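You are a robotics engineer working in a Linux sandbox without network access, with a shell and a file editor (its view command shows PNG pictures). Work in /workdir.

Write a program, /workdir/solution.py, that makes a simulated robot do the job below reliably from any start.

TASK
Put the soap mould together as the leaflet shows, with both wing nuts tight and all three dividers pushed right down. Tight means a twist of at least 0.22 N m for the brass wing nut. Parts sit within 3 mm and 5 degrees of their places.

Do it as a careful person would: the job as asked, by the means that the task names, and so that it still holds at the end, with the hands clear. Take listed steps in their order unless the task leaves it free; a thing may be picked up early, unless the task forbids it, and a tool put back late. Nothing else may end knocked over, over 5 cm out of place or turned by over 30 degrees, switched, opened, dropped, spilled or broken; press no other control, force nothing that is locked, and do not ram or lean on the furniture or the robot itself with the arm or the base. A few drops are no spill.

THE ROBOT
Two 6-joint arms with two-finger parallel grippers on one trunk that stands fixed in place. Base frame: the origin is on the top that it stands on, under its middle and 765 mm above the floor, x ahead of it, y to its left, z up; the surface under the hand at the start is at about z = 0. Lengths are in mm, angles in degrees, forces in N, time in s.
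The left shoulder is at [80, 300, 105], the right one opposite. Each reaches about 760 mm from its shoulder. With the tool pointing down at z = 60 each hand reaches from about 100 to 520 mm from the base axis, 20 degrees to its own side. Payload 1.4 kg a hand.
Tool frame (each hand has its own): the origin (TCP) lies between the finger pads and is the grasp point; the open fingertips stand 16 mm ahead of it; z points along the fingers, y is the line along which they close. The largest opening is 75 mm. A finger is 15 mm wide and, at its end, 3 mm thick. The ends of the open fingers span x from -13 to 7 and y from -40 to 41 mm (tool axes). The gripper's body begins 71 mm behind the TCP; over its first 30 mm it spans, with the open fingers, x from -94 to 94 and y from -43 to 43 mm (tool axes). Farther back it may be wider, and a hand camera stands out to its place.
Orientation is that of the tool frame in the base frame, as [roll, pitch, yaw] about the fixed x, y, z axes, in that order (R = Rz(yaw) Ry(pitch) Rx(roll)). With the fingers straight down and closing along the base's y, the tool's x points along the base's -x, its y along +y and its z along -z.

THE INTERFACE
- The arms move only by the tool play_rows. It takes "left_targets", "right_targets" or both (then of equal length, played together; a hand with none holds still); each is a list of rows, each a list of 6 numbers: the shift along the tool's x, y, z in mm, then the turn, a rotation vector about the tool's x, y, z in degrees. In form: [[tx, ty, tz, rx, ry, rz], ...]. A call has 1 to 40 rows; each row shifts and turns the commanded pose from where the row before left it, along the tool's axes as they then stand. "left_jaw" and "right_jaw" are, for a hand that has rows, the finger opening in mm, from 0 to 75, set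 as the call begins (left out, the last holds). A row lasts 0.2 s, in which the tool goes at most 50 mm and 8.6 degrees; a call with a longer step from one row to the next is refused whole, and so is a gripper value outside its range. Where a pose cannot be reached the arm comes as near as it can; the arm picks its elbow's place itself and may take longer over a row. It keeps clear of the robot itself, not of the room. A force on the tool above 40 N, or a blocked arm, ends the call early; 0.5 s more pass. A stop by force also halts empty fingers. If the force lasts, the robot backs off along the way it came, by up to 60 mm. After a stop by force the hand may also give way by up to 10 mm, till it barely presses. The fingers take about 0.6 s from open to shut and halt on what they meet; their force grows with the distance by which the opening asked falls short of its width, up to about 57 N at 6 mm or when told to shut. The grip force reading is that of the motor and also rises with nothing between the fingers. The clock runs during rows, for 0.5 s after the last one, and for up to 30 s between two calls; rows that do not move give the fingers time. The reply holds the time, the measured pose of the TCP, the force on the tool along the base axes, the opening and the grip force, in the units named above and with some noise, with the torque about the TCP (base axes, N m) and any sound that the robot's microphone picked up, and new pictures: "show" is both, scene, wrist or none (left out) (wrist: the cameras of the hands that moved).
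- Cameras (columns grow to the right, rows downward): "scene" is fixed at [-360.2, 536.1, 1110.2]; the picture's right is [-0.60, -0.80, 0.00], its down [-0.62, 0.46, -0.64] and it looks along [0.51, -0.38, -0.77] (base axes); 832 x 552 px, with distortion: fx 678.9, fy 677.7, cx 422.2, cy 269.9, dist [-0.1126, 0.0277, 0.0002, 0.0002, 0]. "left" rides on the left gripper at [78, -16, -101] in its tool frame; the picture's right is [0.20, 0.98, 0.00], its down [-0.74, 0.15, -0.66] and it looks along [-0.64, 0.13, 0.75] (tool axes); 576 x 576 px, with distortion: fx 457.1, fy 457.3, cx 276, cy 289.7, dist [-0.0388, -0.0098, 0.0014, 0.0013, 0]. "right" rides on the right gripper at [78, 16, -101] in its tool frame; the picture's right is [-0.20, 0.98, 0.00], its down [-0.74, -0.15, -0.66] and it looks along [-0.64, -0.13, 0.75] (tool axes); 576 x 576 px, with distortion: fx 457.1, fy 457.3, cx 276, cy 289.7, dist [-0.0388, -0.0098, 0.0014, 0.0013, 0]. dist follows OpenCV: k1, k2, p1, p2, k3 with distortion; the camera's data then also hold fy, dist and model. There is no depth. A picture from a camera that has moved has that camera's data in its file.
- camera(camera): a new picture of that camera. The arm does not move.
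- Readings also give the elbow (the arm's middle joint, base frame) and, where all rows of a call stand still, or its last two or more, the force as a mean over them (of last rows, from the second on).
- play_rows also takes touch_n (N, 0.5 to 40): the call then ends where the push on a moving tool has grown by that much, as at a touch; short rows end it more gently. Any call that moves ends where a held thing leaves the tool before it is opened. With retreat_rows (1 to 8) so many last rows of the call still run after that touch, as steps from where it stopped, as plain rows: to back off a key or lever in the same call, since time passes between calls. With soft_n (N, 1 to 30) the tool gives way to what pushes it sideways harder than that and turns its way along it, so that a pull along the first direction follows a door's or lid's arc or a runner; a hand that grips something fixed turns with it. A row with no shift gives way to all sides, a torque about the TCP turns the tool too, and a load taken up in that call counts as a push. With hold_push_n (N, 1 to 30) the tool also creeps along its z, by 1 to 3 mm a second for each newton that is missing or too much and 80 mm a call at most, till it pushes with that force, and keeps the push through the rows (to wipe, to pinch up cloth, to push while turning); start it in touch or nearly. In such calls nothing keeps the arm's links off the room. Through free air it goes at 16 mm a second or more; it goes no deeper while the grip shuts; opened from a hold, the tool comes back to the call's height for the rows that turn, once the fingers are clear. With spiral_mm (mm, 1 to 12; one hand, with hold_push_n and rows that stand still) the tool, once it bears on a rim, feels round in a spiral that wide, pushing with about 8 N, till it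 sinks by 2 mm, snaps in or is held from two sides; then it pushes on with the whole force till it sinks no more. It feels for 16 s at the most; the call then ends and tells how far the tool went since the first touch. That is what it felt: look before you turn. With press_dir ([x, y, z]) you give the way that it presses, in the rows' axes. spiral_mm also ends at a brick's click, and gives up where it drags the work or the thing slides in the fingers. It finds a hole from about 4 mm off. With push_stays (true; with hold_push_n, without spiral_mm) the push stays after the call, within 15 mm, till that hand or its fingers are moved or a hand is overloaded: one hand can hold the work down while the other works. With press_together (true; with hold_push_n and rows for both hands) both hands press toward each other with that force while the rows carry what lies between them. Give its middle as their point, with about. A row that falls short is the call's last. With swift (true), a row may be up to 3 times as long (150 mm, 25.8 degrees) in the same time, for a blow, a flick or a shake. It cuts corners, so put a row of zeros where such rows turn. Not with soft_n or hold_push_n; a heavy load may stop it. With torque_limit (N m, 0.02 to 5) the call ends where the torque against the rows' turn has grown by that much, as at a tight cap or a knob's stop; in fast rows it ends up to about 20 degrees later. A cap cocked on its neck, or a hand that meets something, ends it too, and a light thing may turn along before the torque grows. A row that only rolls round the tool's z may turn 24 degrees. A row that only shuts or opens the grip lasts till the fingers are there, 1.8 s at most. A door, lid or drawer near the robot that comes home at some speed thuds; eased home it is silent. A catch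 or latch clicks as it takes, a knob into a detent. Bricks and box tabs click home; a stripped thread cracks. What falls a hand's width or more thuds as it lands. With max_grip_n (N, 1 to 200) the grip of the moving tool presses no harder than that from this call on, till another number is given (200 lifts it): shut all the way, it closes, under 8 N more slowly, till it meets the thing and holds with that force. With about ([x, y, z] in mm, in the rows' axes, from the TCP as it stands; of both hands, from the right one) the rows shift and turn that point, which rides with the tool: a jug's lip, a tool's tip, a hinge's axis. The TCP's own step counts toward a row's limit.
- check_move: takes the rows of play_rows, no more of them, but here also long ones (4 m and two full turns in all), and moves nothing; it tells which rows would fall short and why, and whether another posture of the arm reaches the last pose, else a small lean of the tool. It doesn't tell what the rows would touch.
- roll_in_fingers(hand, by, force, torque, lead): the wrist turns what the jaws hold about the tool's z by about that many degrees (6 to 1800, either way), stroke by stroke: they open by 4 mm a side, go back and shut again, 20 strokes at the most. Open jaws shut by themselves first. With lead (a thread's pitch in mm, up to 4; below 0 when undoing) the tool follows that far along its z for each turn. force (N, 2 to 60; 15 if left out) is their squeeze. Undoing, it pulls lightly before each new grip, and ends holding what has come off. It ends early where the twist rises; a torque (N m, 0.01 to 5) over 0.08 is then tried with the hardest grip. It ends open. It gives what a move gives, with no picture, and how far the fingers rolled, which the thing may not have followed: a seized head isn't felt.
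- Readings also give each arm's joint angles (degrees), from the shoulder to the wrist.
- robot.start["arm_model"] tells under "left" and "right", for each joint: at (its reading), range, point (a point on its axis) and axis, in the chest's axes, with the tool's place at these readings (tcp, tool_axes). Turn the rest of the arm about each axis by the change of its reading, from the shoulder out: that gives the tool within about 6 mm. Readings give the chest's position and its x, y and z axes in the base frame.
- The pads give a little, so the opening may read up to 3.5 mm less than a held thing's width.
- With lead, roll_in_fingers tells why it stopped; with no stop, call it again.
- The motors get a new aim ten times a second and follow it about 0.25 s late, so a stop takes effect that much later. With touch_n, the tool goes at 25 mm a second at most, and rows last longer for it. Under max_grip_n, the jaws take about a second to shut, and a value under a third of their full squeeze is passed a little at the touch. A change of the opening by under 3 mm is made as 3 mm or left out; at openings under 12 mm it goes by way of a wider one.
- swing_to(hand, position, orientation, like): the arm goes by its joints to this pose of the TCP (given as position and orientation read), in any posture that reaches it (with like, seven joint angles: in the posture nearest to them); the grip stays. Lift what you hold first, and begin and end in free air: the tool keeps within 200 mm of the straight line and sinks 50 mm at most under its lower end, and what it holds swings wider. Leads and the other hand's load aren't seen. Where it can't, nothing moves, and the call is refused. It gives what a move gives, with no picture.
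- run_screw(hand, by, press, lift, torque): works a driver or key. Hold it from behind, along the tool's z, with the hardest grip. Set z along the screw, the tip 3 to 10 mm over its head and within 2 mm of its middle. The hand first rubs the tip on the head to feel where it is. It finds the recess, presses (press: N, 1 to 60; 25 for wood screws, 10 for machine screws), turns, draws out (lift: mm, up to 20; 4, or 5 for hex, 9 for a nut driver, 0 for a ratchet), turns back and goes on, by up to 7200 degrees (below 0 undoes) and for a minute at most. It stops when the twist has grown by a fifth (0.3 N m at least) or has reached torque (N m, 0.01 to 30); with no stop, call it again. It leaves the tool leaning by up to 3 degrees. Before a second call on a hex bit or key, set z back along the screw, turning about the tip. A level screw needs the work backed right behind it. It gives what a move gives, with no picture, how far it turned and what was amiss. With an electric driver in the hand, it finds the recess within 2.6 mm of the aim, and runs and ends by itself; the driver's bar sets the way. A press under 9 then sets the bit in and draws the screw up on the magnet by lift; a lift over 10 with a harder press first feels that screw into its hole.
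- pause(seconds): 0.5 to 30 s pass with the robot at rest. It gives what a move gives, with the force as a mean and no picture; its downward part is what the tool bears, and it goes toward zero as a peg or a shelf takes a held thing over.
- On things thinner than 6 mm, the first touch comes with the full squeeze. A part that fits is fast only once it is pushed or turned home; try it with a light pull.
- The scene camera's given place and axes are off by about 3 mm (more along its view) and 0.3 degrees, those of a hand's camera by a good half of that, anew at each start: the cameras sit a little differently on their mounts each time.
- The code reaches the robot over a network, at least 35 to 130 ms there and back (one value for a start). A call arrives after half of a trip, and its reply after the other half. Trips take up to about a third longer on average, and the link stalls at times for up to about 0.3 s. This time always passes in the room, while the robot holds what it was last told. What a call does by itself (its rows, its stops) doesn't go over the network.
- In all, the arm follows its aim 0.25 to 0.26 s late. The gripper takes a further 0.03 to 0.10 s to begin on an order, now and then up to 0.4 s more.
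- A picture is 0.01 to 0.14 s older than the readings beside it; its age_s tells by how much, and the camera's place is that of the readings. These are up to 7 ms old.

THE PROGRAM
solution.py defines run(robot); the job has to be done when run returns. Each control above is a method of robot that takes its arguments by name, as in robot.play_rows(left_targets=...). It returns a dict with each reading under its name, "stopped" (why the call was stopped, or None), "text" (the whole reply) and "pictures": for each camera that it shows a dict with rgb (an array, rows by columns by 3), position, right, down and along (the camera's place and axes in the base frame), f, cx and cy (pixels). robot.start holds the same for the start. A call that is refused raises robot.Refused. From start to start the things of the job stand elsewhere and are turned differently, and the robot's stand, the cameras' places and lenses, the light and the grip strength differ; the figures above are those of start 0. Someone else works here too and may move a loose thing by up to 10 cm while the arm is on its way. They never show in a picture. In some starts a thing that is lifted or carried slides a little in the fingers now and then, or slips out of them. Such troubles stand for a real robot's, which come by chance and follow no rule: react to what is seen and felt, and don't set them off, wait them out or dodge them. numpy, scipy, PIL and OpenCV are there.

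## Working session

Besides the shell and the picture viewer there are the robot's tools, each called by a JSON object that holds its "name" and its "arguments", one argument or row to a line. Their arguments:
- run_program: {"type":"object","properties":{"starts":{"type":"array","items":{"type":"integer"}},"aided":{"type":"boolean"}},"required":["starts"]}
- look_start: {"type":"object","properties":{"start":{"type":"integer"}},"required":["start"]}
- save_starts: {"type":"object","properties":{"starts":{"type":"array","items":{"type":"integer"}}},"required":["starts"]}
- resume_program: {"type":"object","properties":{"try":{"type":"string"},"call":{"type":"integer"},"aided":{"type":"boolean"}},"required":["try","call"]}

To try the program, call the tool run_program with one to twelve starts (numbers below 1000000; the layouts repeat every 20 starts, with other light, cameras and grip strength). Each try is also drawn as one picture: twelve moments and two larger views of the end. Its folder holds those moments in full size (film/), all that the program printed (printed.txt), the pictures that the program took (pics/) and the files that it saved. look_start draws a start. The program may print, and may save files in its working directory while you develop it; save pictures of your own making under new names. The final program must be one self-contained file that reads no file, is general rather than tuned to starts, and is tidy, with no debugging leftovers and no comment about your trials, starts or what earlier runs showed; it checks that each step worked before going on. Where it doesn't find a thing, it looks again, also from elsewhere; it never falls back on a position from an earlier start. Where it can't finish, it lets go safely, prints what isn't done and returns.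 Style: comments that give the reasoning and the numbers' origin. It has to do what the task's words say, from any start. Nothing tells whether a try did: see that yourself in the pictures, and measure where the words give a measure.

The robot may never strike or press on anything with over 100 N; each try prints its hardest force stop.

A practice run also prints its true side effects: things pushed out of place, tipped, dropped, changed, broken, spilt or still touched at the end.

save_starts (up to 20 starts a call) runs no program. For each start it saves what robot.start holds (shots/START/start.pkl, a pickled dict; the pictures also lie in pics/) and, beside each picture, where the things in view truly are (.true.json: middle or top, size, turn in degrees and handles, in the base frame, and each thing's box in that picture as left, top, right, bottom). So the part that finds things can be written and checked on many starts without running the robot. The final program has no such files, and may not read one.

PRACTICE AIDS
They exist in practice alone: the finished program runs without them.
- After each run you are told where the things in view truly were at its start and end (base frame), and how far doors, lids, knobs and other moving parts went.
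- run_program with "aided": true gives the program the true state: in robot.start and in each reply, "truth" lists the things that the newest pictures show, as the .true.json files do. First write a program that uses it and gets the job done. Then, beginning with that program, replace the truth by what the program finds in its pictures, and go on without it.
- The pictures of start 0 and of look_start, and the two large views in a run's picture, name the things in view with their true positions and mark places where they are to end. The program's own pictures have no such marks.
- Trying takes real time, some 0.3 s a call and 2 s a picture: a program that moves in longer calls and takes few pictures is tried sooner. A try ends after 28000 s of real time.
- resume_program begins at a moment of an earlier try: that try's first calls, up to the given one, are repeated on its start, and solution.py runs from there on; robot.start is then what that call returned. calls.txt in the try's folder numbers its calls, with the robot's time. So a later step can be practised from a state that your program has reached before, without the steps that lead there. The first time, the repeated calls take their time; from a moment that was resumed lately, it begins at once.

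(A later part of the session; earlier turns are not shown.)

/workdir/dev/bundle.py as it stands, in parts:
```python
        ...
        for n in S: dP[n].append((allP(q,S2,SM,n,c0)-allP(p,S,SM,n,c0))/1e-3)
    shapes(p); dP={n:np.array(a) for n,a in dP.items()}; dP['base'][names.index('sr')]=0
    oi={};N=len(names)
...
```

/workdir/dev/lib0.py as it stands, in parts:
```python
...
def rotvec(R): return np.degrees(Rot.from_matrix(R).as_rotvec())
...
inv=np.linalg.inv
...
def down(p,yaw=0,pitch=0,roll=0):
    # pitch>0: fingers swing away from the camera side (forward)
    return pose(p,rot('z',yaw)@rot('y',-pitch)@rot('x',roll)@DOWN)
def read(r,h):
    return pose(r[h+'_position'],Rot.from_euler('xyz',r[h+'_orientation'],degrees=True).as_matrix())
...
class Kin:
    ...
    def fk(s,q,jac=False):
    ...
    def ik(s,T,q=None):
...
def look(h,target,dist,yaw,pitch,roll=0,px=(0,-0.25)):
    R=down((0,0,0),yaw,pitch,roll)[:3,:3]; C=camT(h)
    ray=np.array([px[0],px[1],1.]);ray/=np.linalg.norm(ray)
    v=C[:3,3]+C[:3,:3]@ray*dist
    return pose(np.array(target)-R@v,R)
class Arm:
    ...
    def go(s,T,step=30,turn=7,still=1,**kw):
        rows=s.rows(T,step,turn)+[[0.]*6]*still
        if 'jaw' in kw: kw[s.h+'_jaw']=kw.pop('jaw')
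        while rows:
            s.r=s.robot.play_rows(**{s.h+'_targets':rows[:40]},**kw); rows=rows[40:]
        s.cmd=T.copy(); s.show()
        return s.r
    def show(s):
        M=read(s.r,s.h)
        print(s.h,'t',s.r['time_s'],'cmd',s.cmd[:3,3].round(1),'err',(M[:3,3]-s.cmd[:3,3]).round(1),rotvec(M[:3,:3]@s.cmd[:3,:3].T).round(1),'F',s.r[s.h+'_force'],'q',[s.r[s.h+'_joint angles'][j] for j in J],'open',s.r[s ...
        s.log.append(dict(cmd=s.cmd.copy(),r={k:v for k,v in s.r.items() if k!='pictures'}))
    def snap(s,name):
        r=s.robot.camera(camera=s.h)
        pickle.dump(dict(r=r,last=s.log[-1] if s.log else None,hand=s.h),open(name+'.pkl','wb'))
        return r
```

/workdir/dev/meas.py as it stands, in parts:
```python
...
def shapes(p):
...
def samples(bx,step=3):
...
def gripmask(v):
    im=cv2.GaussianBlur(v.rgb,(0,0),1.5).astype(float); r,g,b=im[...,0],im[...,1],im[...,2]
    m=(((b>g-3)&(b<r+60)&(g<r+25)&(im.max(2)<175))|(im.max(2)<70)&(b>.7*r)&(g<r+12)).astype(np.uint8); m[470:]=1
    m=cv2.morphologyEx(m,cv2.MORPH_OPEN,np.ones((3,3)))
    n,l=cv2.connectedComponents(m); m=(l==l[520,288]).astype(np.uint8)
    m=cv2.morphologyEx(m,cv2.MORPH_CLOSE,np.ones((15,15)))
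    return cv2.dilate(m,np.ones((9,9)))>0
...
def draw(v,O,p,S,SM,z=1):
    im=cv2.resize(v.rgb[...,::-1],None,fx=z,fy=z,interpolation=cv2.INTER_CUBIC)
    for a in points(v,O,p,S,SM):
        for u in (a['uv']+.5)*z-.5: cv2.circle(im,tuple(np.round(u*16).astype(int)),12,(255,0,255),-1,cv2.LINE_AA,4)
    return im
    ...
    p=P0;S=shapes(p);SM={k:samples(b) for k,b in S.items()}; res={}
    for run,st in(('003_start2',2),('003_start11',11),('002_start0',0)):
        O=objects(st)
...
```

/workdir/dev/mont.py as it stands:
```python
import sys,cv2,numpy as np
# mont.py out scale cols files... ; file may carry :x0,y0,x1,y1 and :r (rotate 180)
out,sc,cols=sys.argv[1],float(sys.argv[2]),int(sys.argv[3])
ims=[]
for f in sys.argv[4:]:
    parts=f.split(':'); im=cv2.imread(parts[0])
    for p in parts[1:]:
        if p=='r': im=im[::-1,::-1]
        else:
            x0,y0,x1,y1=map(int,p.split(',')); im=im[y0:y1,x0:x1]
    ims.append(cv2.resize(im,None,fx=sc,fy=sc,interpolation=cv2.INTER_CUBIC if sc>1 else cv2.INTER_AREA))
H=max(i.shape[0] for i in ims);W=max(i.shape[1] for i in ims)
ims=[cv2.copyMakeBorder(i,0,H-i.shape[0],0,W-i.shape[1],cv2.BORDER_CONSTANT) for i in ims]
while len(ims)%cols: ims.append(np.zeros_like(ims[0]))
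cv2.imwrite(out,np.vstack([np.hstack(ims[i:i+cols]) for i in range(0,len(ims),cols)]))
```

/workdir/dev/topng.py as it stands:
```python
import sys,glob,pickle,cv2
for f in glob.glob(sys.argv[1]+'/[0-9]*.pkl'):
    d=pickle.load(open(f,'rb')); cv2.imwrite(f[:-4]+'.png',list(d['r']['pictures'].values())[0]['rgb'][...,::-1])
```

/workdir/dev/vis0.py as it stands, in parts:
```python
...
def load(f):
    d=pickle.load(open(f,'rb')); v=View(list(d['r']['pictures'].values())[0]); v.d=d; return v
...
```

View /workdir/v/a.png

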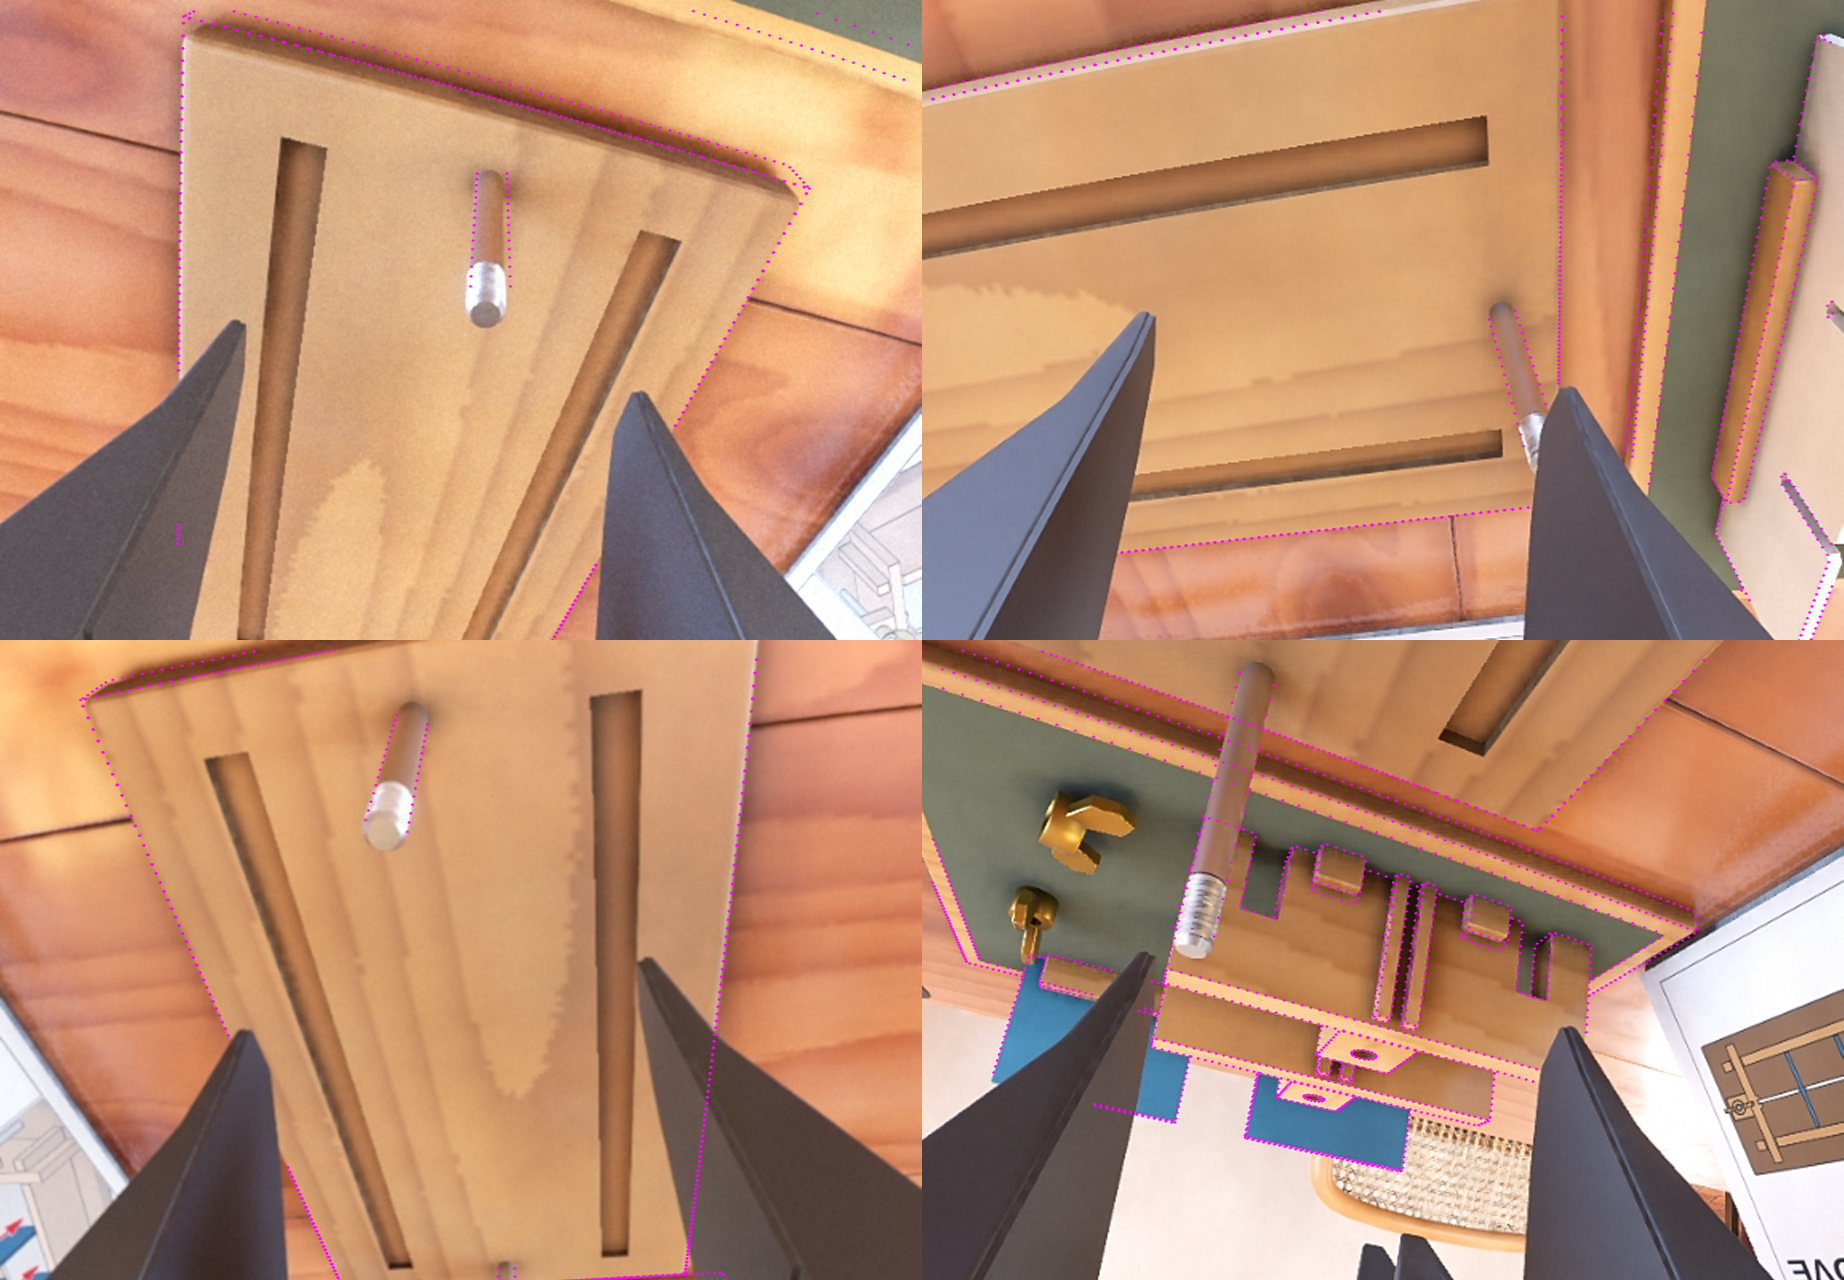

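```bash
cd /workdir/dev; sed -i "s/; dP\['base'\]\[names.index('sr')\]=0//" bundle.py; time python3 bundle.py "[4,4,3,3,2,2,1.5,1.5]" gd=4 srl=140 brl=70 bt=18 sr=3.8 | tail -2; python3 - <<'EOF'
from meas import *
st=pickle.load(open('bundle.pkl','rb'));p=st['p'];S=shapes(p);SM={k:samples(b,3) for k,b in S.items()}
ims=[]
for a,(x,y) in (('start2/06',(100,0)),('start11/07',(320,0)),('start2/25',(40,0)),('start11/13',(100,0))):
    f=[k for k in st['cams'] if a in k][0];v=load(f);v.mask=gripmask(v);v.T=st['cams'][f]
    ims.append(draw(v,st['OB'][int(f.split('start')[1].split('/')[0])],p,S,SM,2.5)[int(y*2.5):int(y*2.5)+560,int(x*2.5):int(x*2.5)+600])
cv2.imwrite('/workdir/v/a.png',np.vstack([np.hstack(ims[i:i+2]) for i in range(0,len(ims),2)]))
EOF
```

```text
1.5 0.28
{'bt': 19.0, 'gy': 51.3, 'gw': 12.7, 'gl': 241.8, 'gd': 4.0, 'sx': 122.5, 'sr': 3.8, 'st': 92.0, 'nx': 99.2, 'nw': 13.0, 'nd': 28.2, 'ey': 51.1, 'ew': 12.8, 'ed': 28.8, 'lug': 30.9, 'lugw': 29.5, 'lugt': 12.0, 'lugz': 56.3, 'rib': 4.0, 'ribw': 5.0, 'ribg': 4.9, 'ribz': 54.1, 'ribz0': 0.0, 'hx': 23.1, 'hr': 4.7, 'lx': 31.1, 'lw': 4.7, 'ld': 34.2, 'sw': 4.8, 'sd': 34.4, 'rim': 7.8, 'rh': 23.1, 'rw': 6.2, 'srl': 140.2, 'srg': 12.3, 'lrl': 120.2, 'lrg': 4.3, 'brl': 70.0, 'brg': 4.5, 'erx': 28.2, 'erl': 15.6, 'erg': 12.7, 'ex': 40.3, 'ey1': 75.1, 'ey2': 4.9, 'bx1': -60.1, 'bx2': 66.0, 'by': -78.3, 'bh': 8.0, 'LL': 185.0, 'SL': 88.5, 'DH': 68.0, 'EL': 150.1, 'SH': 60.0, 'EH': 56.0, 'SLL': 240.5, 'BL': 280.1, 'BW': 169.5, 'TH': 12.1, 'DT': 4.0}
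real	1m36.752s
user	1m24.008s
sys	0m1.814s
```

View /workdir/v/a.png

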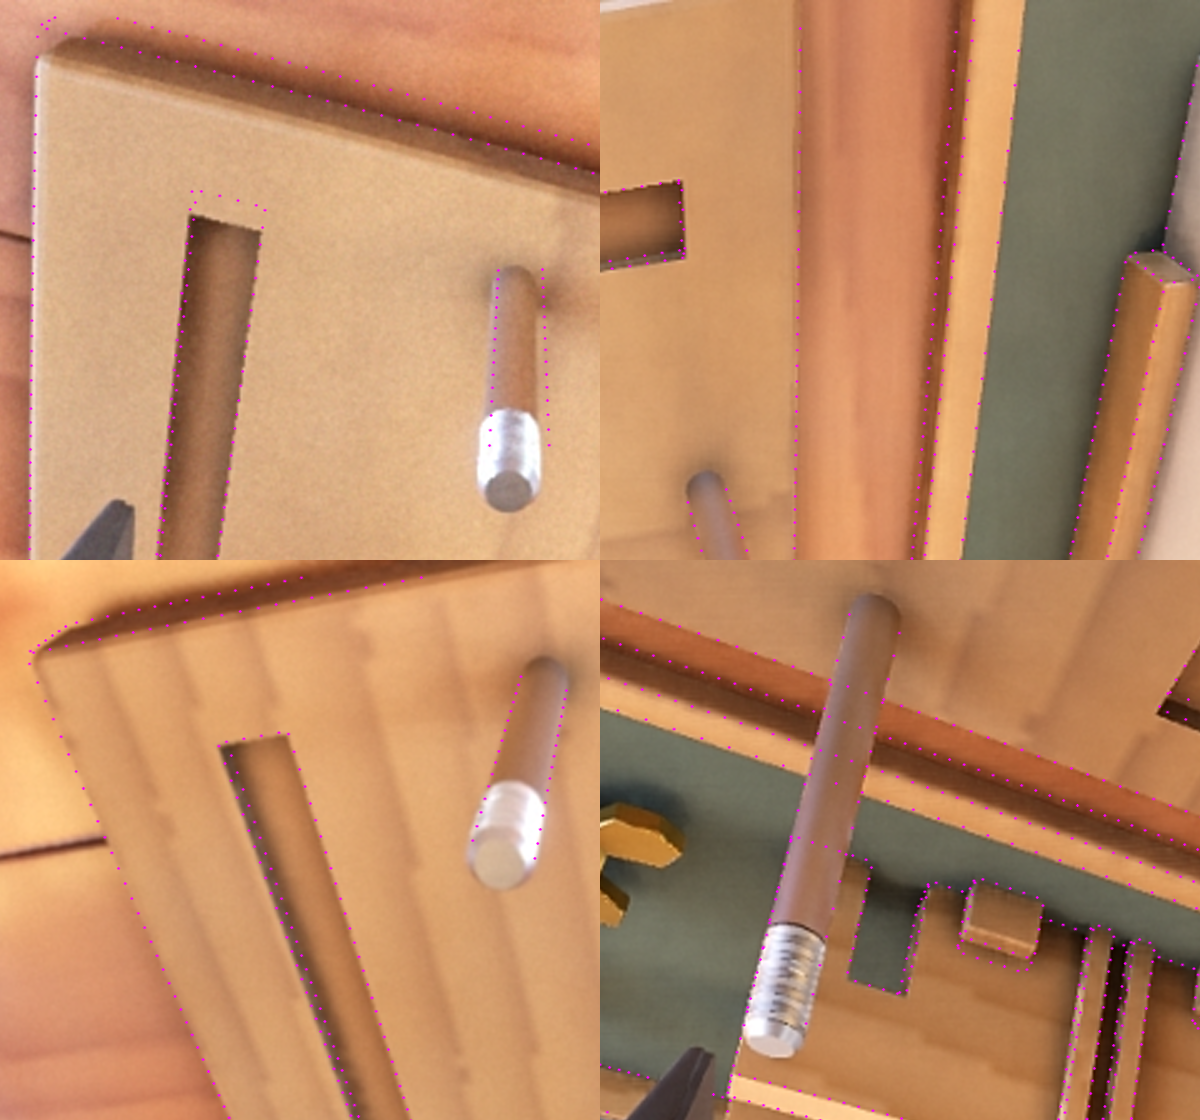

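```bash
cd /workdir/dev
cat > armerr.py <<'EOF'
from meas import *
st=pickle.load(open('bundle.pkl','rb'))
for run,s in (('003_start2',2),('003_start11',11)):
    S0=pickle.load(open(f'/workdir/runs/{run}/start.pkl','rb')); logs=pickle.load(open(f'/workdir/runs/{run}/logs.pkl','rb'))
    for h,log in zip(('left','right'),logs):
        K=Kin(S0,h); print(run,h); Q=[np.array(l['r'][h+'_joint angles'])[J] for l in log]; ts=[l['r']['time_s'] for l in log]
        for f in sorted(st['cams']):
            if run+'/' not in f: continue
            v=load(f)
            if v.d['hand']!=h: continue
            r=v.d['last']['r']; i=ts.index(r['time_s']); q=Q[i]; Tr=read(r,h); C=inv(Tr)@v.Tread; Tt=st['cams'][f]@inv(C)
            F,Jm=K.fk(q,True); e=np.r_[Tt[:3,3]-Tr[:3,3],rotvec(Tt[:3,:3]@Tr[:3,:3].T)]
            if s==2 or h=='right': print(f.split('/')[-1][:7].ljust(7),q.round(0).astype(int),np.sign(q-Q[i-1]).astype(int),np.linalg.solve(Jm,e).round(1),e[:3].round(0),'fk',round(np.linalg.norm(F[:3,3]-Tr[:3,3]),1))
        print(C[:3,3].round(2),rotvec(C[:3,:3]).round(2))
EOF
python3 armerr.py
```

```text
003_start2 left
01_lb.p [-5  2 92 86 90 -5] [-1  1 -1  1 -1 -1] [-1.6  1.8 -2.6  3.2 -3.6 -0.2] [-2. -4.  5.] fk 0.2
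02_lb.p [ -4  -8 112  76  90 -44] [ 1 -1  1 -1  0 -1] [-2.5  1.7 -2.   2.6 -3.7 -1. ] [-3. -2.  2.] fk 0.6
03_lb.p [-12  -6 111  76  90  28] [-1  1 -1 -1 -1  1] [-0.9  2.  -2.3  2.7 -3.6  0.3] [ 1. -8.  6.] fk 0.4
04_lb.p [  8   4  93  84 100  98] [ 1  1 -1  1  1  1] [-1.3  2.6 -3.4  3.1 -3.5  0.1] [ 1. -4.  3.] fk 0.6
05_lb.p [ 11  -9 114  75 100  92] [ 1 -1  1 -1  1 -1] [-1.6  2.5 -2.5  2.5 -3.4 -0.1] [ 0. -4.  3.] fk 0.7
06_base [ 37   7  98  75  90 -53] [ 1  1 -1 -1 -1 -1] [-2.2  1.5 -2.1  3.2 -2.6 -0.7] [-2.  6.  1.] fk 0.2
07_base [34 10 95 75 90  4] [-1  1 -1  1 -1  1] [-2.   0.4 -0.7  2.6 -2.9 -0.9] [-5.  6.  3.] fk 0.2
08_base [ 41   9  90  81  90 -89] [ 1 -1 -1  1  0 -1] [-3.3  1.3 -1.7  3.  -3.4 -2.1] [ 1. 11. -2.] fk 0.6
09_base [ 43  12  82  84  88 -47] [ 1  1 -1  1 -1  1] [-2.6  0.8 -1.3  3.2 -2.8 -1.3] [-2. 10.  1.] fk 0.3
10_base [ 44  12  82  83  88 -26] [ 1 -1  1 -1  1  1] [-2.8  2.6 -3.2  4.8 -3.  -1.6] [-0. 10.  2.] fk 0.4
11_base [46 12 82 83 90 -5] [ 1  1 -1 -1  1  1] [-2.3  0.6 -1.1  3.4 -3.  -1. ] [-4. 10.  3.] fk 0.4
12_base [47 13 81 83 91 16] [ 1  1 -1  1  1  1] [-1.4  3.4 -3.8  4.8 -2.1  0.1] [-2.  3.  1.] fk 0.4
13_end. [ 42  26  77  52  65 -42] [-1  1 -1 -1 -1 -1] [-2.5  1.1 -1.3  4.  -3.6 -1.6] [-0. 14. -4.] fk 0.8
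14_end. [ 51  16  92  39  82 -12] [ 1 -1  1 -1  1  1] [-2.3  0.2  0.4  2.8 -3.6 -1.1] [-1. 14. -8.] fk 0.3
[  76.68  -15.25 -100.  ] [-34.43 -27.9   74.69]
003_start2 right
15_rb.p [18 16 84 80 90 18] [ 1  1 -1  1  1  1] [ 1.5 -3.9  3.9 -3.4  0.9 -1.3] [-5.  3.  2.] fk 0.3
16_rb.p [ 21  17  85  77  90 -23] [ 1  1  1 -1 -1 -1] [ 1.1 -3.8  3.8 -3.5  0.8 -1.4] [-2.  2.  3.] fk 0.5
17_rb.p [ 24  13  91  76  90 -66] [ 1 -1  1 -1  0 -1] [ 1.1 -3.3  3.  -3.   0.6 -1.5] [-1.  4.  4.] fk 0.3
18_rb.p [11 14 89 77 90 56] [-1  1 -1  1 -1  1] [ 1.4 -3.7  3.6 -3.3  0.8 -1.6] [-5.  4.  3.] fk 0.6
19_rb.p [ -3   2 102  75  90  82] [-1 -1  1 -1  1  1] [ 0.9 -3.7  2.7 -2.3  0.7 -2. ] [-5.  2.  4.] fk 0.2
20_rb.p [ -3  -6 111  75  90  58] [-1 -1  1 -1 -1 -1] [ 0.9 -4.2  2.6 -1.9  0.7 -1.9] [-6.  1.  3.] fk 0.2
21_nut. [ 36  -5 113  72  90  36] [ 1  1  1 -1 -1 -1] [ 3.4 -3.2  2.1 -2.3  1.2  0.6] [-6.  7.  1.] fk 0.3
22_nut. [ 44  -6 114  72  90 -46] [ 1 -1  1  0  0 -1] [ 2.5 -2.6  1.3 -2.   0.6 -0.1] [-2.  8.  3.] fk 0.4
23_nut. [ 16 -20 125  74  90  16] [-1 -1  1  1  1  1] [ 2.7 -4.4  1.8 -1.   0.8 -0.3] [-5.  3.  2.] fk 0.3
24_nut. [ 26 -24 127  76  90 -64] [ 1 -1  1  1  0 -1] [ 2.5 -3.7  1.1 -0.9  0.4 -0.2] [-1.  5.  4.] fk 0.3
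25_base [ 51  25  75  80  90 -39] [ 1  1 -1  1 -1  1] [ 1.7 -2.1  2.2 -3.3  0.8 -1. ] [-2.  9.  2.] fk 0.4
26_base [48 27 72 81 90 18] [-1  1 -1  1  1  1] [ 2.4 -3.   4.  -4.5  1.3 -0.6] [-6.  9. -1.] fk 0.3
27_base [ 48  28  66  86  84 -81] [ 1  1 -1  1 -1 -1] [ 0.9 -0.4  0.4 -2.2 -0.2 -1.8] [ 2. 11.  1.] fk 0.4
28_base [ 52  26  65  82  84 -38] [ 1 -1 -1 -1  0  1] [ 2.  -2.3  2.9 -3.9  1.5 -0.7] [-3. 10.  2.] fk 0.4
29_base [ 55  29  60  86  88 -15] [ 1  1 -1  1  1  1] [ 2.  -2.1  2.7 -3.8  1.2 -0.8] [-3. 10.  1.] fk 0.3
30_base [57 29 59 86 90  7] [ 1  1 -1  1  1  1] [ 2.4 -1.9  2.3 -3.4  1.6 -0.2] [-6. 10.  2.] fk 0.4
31_base [60 27 64 82 94 29] [ 1 -1  1 -1  1  1] [ 2.7 -1.3  1.4 -2.7  1.7  0. ] [-8. 11.  2.] fk 0.2
32_long [ 56  40  52  58  72 -29] [-1  1 -1 -1 -1 -1] [ 1.7 -2.   3.1 -4.2  2.1 -1.6] [-3. 10.  5.] fk 0.6
33_long [63 33 65 47 85 -6] [ 1 -1  1 -1  1  1] [ 2.  -1.5  2.4 -3.7  2.3 -1.7] [-6.  9.  4.] fk 0.2
[  77.57   15.83 -101.07] [-29.59 -36.3   96.73]
003_start11 left
[  77.33  -15.5  -100.09] [-34.48 -28.05  74.6 ]
003_start11 right
15_rb.p [21  9 93 78 90 21] [ 1  1 -1  1  1  1] [ 0.2 -0.7  1.2 -1.5  0.7  2.1] [ 1.  1. -2.] fk 0.2
16_rb.p [ 24  10  94  76  90 -21] [ 1  1  1 -1 -1 -1] [ 0.2 -0.7  1.2 -1.4  0.6  2.5] [-0.  1. -2.] fk 0.1
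17_rb.p [ 27   7  98  75  90 -63] [ 1 -1  1 -1  0 -1] [ 0.4 -0.7  1.2 -1.3  0.5  2.7] [-2.  1. -2.] fk 0.5
18_rb.p [13  7 98 75 90 58] [-1  1 -1  0 -1  1] [-0.  -0.8  1.3 -1.5  0.6  1.8] [ 2. -1. -2.] fk 0.4
19_rb.p [ -2  -5 110  76  90  82] [-1 -1  1  1  1  1] [-0.6 -0.9  1.2 -1.3  0.4  1.2] [ 1. -4. -2.] fk 0.4
20_rb.p [ -2 -13 117  76  90  58] [ 0 -1  1  1  0 -1] [-0.6 -0.6  0.9 -1.2  0.6  1.4] [ 2. -3. -3.] fk 0.2
21_nut. [ 39  -2 110  72  90  39] [ 1  1 -1 -1 -1 -1] [ 0.5 -0.7  1.2 -1.4  1.   2.5] [ 1.  1. -3.] fk 0.4
22_nut. [ 47  -3 111  71  90 -43] [ 1 -1  1 -1  1 -1] [ 0.7 -0.4  1.  -1.2  0.7  2.9] [-2.  1. -2.] fk 0.1
23_nut. [ 29 -16 122  74  90  28] [-1 -1  1  1  1  1] [ 0.2 -0.6  0.9 -1.2  0.7  2.2] [ 2.  1. -3.] fk 0.3
24_nut. [ 39 -19 124  75  90 -50] [ 1 -1  1  1  0 -1] [ 0.8 -0.9  1.1 -1.1  0.6  2.9] [-2.  1. -2.] fk 0.2
25_base [ 51  28  72  80  90 -39] [ 1  1 -1  1 -1  1] [ 0.6 -0.5  1.4 -1.5  0.8  2.7] [-2.  2. -3.] fk 0.5
26_base [49 30 68 82 90 18] [-1  1 -1  1 -1  1] [ 0.7 -0.9  2.3 -2.3  1.1  2.4] [-1.  3. -5.] fk 0.2
27_base [ 45  29  65  85  78 -85] [-1 -1 -1  1 -1 -1] [ 0.7 -1.   2.3 -1.9  0.7  2.6] [-4.  0. -3.] fk 0.5
28_base [ 52  28  61  83  84 -37] [ 1 -1 -1 -1  1  1] [ 0.8 -0.6  1.6 -1.6  1.1  2.8] [-3.  2. -3.] fk 0.4
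29_base [ 55  26  64  81  87 -15] [ 1 -1  1 -1  1  1] [ 0.7 -0.4  1.6 -1.7  1.   2.7] [-2.  3. -4.] fk 0.2
30_base [58 27 63 81 91  7] [ 1  1 -1  0  1  1] [ 0.8 -0.5  1.5 -1.6  1.2  2.9] [-2.  3. -4.] fk 0.6
31_base [60 30 58 84 94 29] [ 1  1 -1  1  1  1] [ 0.6 -0.2  1.  -1.1  1.1  2.7] [-1.  3. -3.] fk 0.3
32_long [ 52  55  26  70  69 -32] [-1  1 -1 -1 -1 -1] [ 0.8  0.6 -0.5 -0.2  1.2  2.4] [-4.  4. -3.] fk 0.4
33_long [ 58  41  53  52  83 -10] [ 1 -1  1 -1  1  1] [ 0.7  0.4  0.3 -0.7  1.   2.2] [-3.  4. -4.] fk 0.1
[  77.72   16.24 -101.08] [-29.44 -36.15  96.82]
```

```bash
cd /workdir/dev; cat > armerr2.py <<'EOF'
from meas import *
st=pickle.load(open('bundle.pkl','rb'))
def skew(v): return np.array([[0,-v[2],v[1]],[v[2],0,-v[0]],[-v[1],v[0],0]])
D=[]
for run,s in (('003_start2',2),('003_start11',11)):
    S0=pickle.load(open(f'/workdir/runs/{run}/start.pkl','rb')); logs=pickle.load(open(f'/workdir/runs/{run}/logs.pkl','rb'))
    for h,log in zip(('left','right'),logs):
        K=Kin(S0,h); Q=[np.array(l['r'][h+'_joint angles'])[J] for l in log]; ts=[l['r']['time_s'] for l in log]; rows=[]
        for f in sorted(st['cams']):
            if run+'/' not in f or 'start2/06' in f: continue
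            v=load(f)
            if v.d['hand']!=h: continue
            r=v.d['last']['r']; i=ts.index(r['time_s']); q=Q[i]; Tr=read(r,h); C=inv(Tr)@v.Tread; Tt=st['cams'][f]@inv(C)
            F,Jm=K.fk(q,True); e=np.r_[Tt[:3,3]-Tr[:3,3],rotvec(Tt[:3,:3]@Tr[:3,:3].T)]
            cm=v.d['last']['cmd']; qc,_=K.ik(cm@inv(Tr)@F,q)
            rows.append((q,np.sign(q-Q[i-1]),Tr,Jm,e,qc-q))
        D.append((run,h,rows))
def feats(q,sg,Tr,Jm,dq,use):
    R=Tr[:3,:3];F=[(Jm,3.)]
    if 'cam' in use: F+=[(np.vstack([R,0*R]),1.5),(np.vstack([0*R,R]),.2)]
    if 'base' in use: F+=[(np.vstack([np.eye(3),0*R]),3.)]
    if 'baser' in use: F+=[(np.vstack([-skew(Tr[:3,3]-[300,0,0])*np.pi/180,np.eye(3)]),.5)]
    if 'grav' in use:
        a=np.radians(q); s2=np.sin(a[1]);s3=np.sin(a[1]+a[2]-.24);s4=np.sin(a[1]+a[2]+a[3])
        F+=[(np.c_[Jm[:,1]*s2,Jm[:,1]*s3,Jm[:,2]*s3,Jm[:,1]*s4,Jm[:,2]*s4,Jm[:,3]*s4],1.)]
    if 'gain' in use: F+=[(Jm*((q-[30,10,90,80,90,0])/90),1.)]
    if 'back' in use: F+=[(Jm*sg,.3)]
    if 'dq' in use: F+=[(Jm*dq,.5)]
    if 'toolr' in use: F+=[(np.vstack([0*R,R]),2.)]
    return np.hstack([a*b for a,b in F])
W=np.array([1,1,1,3,3,3.])
for use in ([],['cam','base'],['cam','base','grav'],['cam','base','gain'],['cam','base','back'],['cam','base','dq'],['cam','base','toolr'],['cam','base','grav','gain'],['cam','base','grav','gain','back'],['cam','base','grav','gain','baser','toolr']):
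    out=[]
    for run,h,rows in D:
        A=np.array([feats(q,sg,Tr,Jm,dq,use)*W[:,None] for q,sg,Tr,Jm,e,dq in rows]);b=np.array([r[4]*W for r in rows]);res=[]
        for i in range(len(rows)):
            k=np.arange(len(rows))!=i;a=A[k].reshape(-1,A.shape[2]);x=np.linalg.solve(a.T@a+np.eye(a.shape[1])*.5,a.T@b[k].ravel());res.append((b[i]-A[i]@x)/W)
        res=np.array(res);out.append('%.2f/%.2f'%(np.sqrt((res[:,:3]**2).mean()),np.sqrt((res[:,3:]**2).mean())))
        if use==['cam','base','grav','gain','back']: print('   ',x[:6].round(1)*3,x[15:21].round(1),x[21:27].round(1),(x[27:]*.3).round(2))
    print(use,out)
EOF
python3 armerr2.py
```

```text
[] ['3.66/0.55', '3.90/0.56', '1.91/0.40', '1.32/0.29']
['cam', 'base'] ['1.30/0.53', '0.86/0.35', '1.80/0.40', '0.67/0.26']
['cam', 'base', 'grav'] ['1.38/0.49', '0.93/0.31', '1.66/0.36', '0.64/0.21']
['cam', 'base', 'gain'] ['1.36/0.49', '0.83/0.32', '1.80/0.38', '0.61/0.21']
['cam', 'base', 'back'] ['1.36/0.54', '0.93/0.36', '1.73/0.39', '0.70/0.25']
['cam', 'base', 'dq'] ['1.34/0.51', '0.89/0.31', '1.84/0.43', '1.47/0.25']
['cam', 'base', 'toolr'] ['1.30/0.53', '0.86/0.35', '1.80/0.40', '0.67/0.26']
['cam', 'base', 'grav', 'gain'] ['1.42/0.49', '0.91/0.32', '1.70/0.36', '0.65/0.21']
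    [-1.2  0.6  0.9  1.2 -3.3  0. ] [ 0.8 -0.1  0.1 -0.3 -0.1  1.2] [ 0.   0.5 -0.6  0.9 -0.7  0.1] [-0.02 -0.14 -0.01 -0.05  0.13 -0.03]
    [-0.3  0.6  0.3 -3.   0.9 -3. ] [ 0.6 -0.7 -0.4 -0.3 -0.3  0.6] [ 0.5  0.6  0.3  0.  -1.1 -0.2] [-0.05 -0.    0.01  0.    0.01  0.04]
    [ 0.  -0.3 -0.3  0.9 -0.6  2.1] [ 0.6  0.2  0.1  0.4 -0.2  0.1] [ 0.2  0.4 -0.8  0.7 -1.4  0. ] [-0.13 -0.    0.1  -0.1   0.31  0.01]
    [ 0.3 -0.3  0.6 -1.2  0.6  2.4] [ 0.4 -0.  -0.1 -0.2  0.2  0. ] [ 0.2  0.1 -0.2  0.3 -0.4 -0.1] [-0.08 -0.04  0.   -0.01 -0.02 -0.01]
['cam', 'base', 'grav', 'gain', 'back'] ['1.41/0.46', '0.95/0.32', '1.81/0.36', '0.62/0.20']
['cam', 'base', 'grav', 'gain', 'baser', 'toolr'] ['1.25/0.43', '0.80/0.27', '1.61/0.20', '0.54/0.15']
```

```bash
cd /workdir
sed -i "s/^        print(s.h,'t'/        if 0: print(s.h,'t'/" dev/lib0.py
cat > dev/e3.py <<'EOF'
def run(robot):
    L=Arm(robot,'left');R=Arm(robot,'right')
    def both(name):
        r=L.snap(name); d=pickle.load(open(name+'.pkl','rb')); d['other']=R.log[-1]; pickle.dump(d,open(name+'.pkl','wb'))
    L.go(down((300,300,170),0,20)); R.go(down((300,-300,170),0,20))
    R.go(down((270,-90,130),0,0))
    L.go(down((260,170,200),-90,45)); both('01_side')
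    L.go(down((260,170,250),-90,40)); both('02_side')
    L.go(down((260,30,160),-90,55)); both('03_side')
    L.go(down((260,170,200),-90,45))
    R.go(down((270,-90,130),90,0)); both('04_back')
    R.go(down((270,-90,130),90,0),jaw=12); both('05_back')
    L.go(down((260,30,160),-90,55)); both('06_back')
    for i,j in enumerate((75,50,30,12,4,0)):
        L.go(down((200,170,130),-60,0),jaw=j,still=4); L.snap('%02d_jl%d'%(10+i,j))
        R.go(down((200,-130,130),60,0),jaw=j,still=4); R.snap('%02d_jr%d'%(20+i,j))
    R.go(R.cmd,jaw=75)
    for k,t in enumerate(t for t in robot.start['truth'] if 'nut' in t['name']):
        n=np.array(t['centre'])
        for i,(yaw,pitch) in enumerate(((0,-10),(60,0),(120,0))):
            R.go(look('right',n,185,yaw,pitch,px=(0,-.3))); R.snap('%02d_nut'%(30+3*k+i))
EOF
cat dev/lib0.py dev/e3.py > solution.py
```

```text
(no output)
```

{"name": "run_program", "arguments": {
  "starts": [22],
  "aided": true
}}

```text
start 22: the program ran to its end; ended at 69 s after 53 calls; force stops 0; side effects: none; picture: runs/004_start22/film.png
truly, at the start (base frame, mm): soap mould base middle [308.0, 56.0, 46.0], turned -90.0 degrees; soap mould side middle [336.0, 406.0, 38.0], turned 0.0 degrees; soap mould end middle [373.0, -152.0, 36.0], turned -87.0 degrees; short soap divider middle [282.0, -297.0, 42.0], turned 3.0 degrees; soap mould side middle [336.0, 336.0, 38.0], turned 0.0 degrees; soap mould end middle [378.0, -222.0, 36.0], turned -87.0 degrees; short soap divider middle [407.0, -290.0, 42.0], turned 3.0 degrees; long soap divider middle [337.0, 266.0, 42.0], turned 0.0 degrees; brass wing nut middle [238.0, -157.0, 20.0], turned -87.0 degrees; brass wing nut middle [212.0, -254.0, 17.0], turned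 -36.0 degrees; left soap mould parts board middle [336.0, 336.0, 12.0], turned -90.0 degrees; right soap mould parts board middle [337.0, -216.0, 12.0], turned -87.0 degrees; soap mould leaflet middle [578.0, 57.0, 133.0], turned -89.0 degrees
truly, at the end (base frame, mm): soap mould base middle [308.0, 56.0, 46.0], turned -90.0 degrees; soap mould side middle [336.0, 406.0, 38.0], turned 0.0 degrees; soap mould end middle [373.0, -152.0, 36.0], turned -87.0 degrees; short soap divider middle [282.0, -297.0, 42.0], turned 3.0 degrees; soap mould side middle [336.0, 336.0, 38.0], turned 0.0 degrees; soap mould end middle [378.0, -222.0, 36.0], turned -87.0 degrees; short soap divider middle [407.0, -290.0, 42.0], turned 3.0 degrees; long soap divider middle [337.0, 266.0, 42.0], turned 0.0 degrees; brass wing nut middle [238.0, -157.0, 20.0], turned -87.0 degrees; brass wing nut middle [212.0, -254.0, 17.0], turned -36.0 degrees; right soap mould parts board middle [337.0, -216.0, 12.0], turned -87.0 degrees; left soap mould parts board middle [336.0, 336.0, 12.0], turned -90.0 degrees; soap mould leaflet middle [578.0, 57.0, 133.0], turned -89.0 degrees
```

```bash
cd /workdir; P=runs/004_start22; python3 dev/topng.py $P; python3 dev/mont.py v/a.png 0.9 3 $P/01*.png:r $P/02*.png:r $P/03*.png:r $P/04*.png:r $P/05*.png:r $P/06*.png:r; python3 dev/mont.py v/b.png 2.2 3 $P/3[0-5]*.png:x 2>/dev/null; python3 dev/mont.py v/b.png 2.2 3 $(for f in $P/3[0-5]*.png; do echo $f:180,50,390,250; done)
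```

```text
[ WARN:0@0.028] global loadsave.cpp:275 findDecoder imread_('runs/004_start22/01*.png'): can't open/read file: check file path/integrity
Traceback (most recent call last):
  File "/workdir/dev/mont.py", line 8, in <module>
    if p=='r': im=im[::-1,::-1]
                  ~~^^^^^^^^^^^
TypeError: 'NoneType' object is not subscriptable
```

View /workdir/v/a.png

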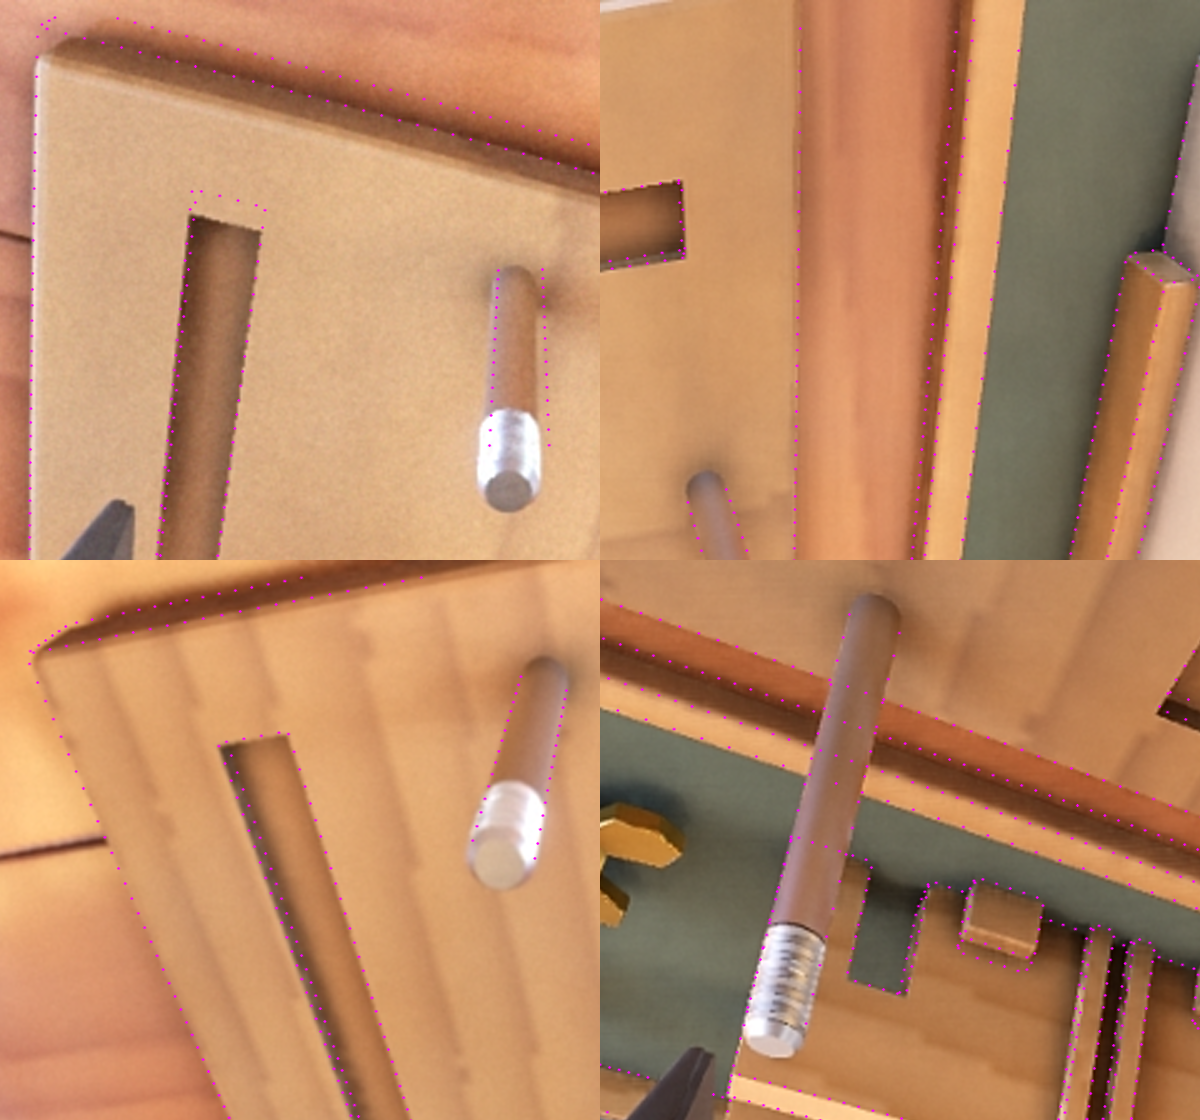

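View /workdir/v/b.png

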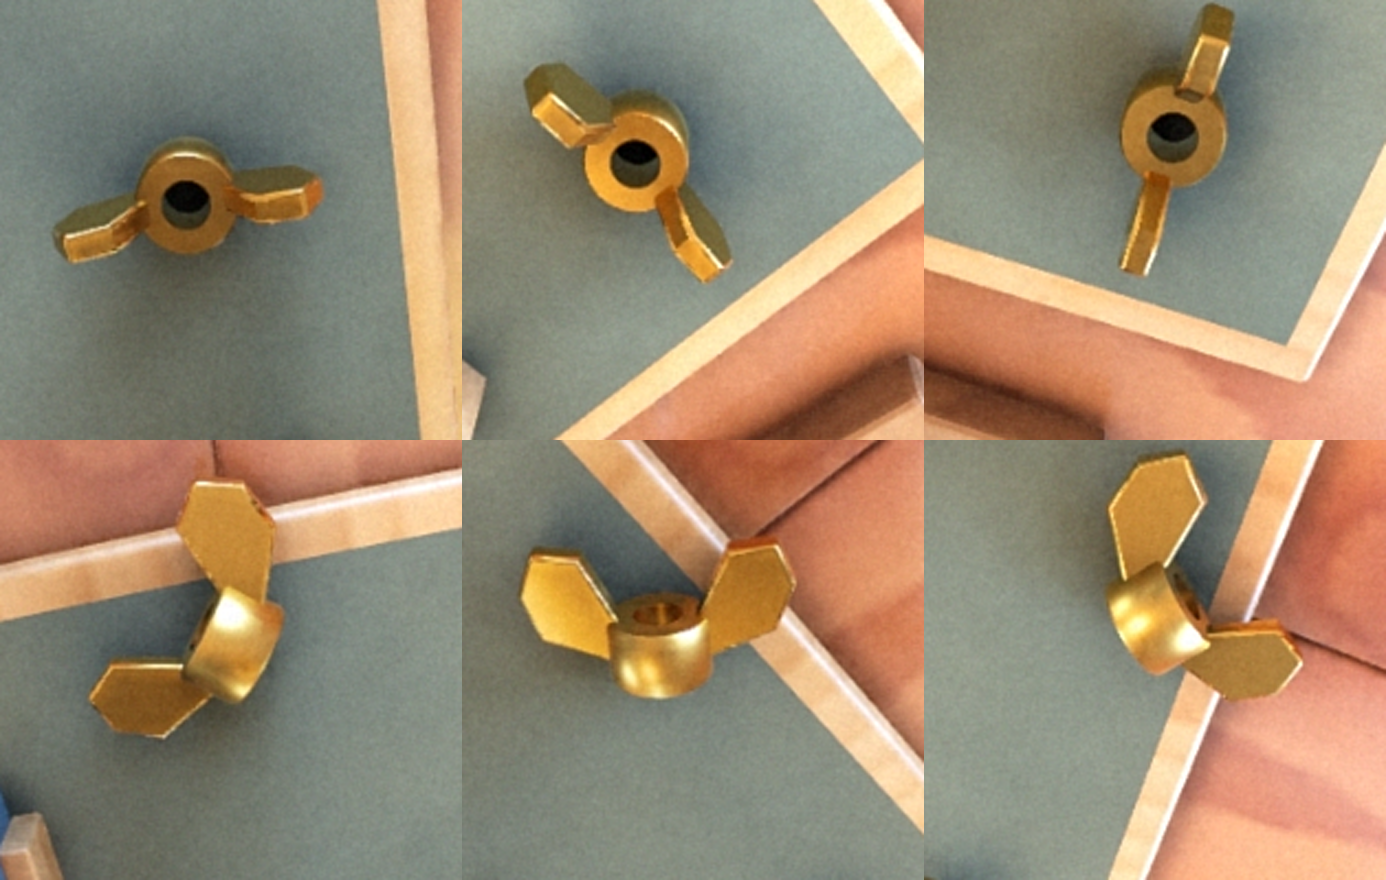

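```bash
cd /workdir; P=runs/004_start22; python3 dev/mont.py v/a.png 0.9 3 $(for f in $P/0[1-6]*.png; do echo $f:r; done)
```

```text
(no output)
```

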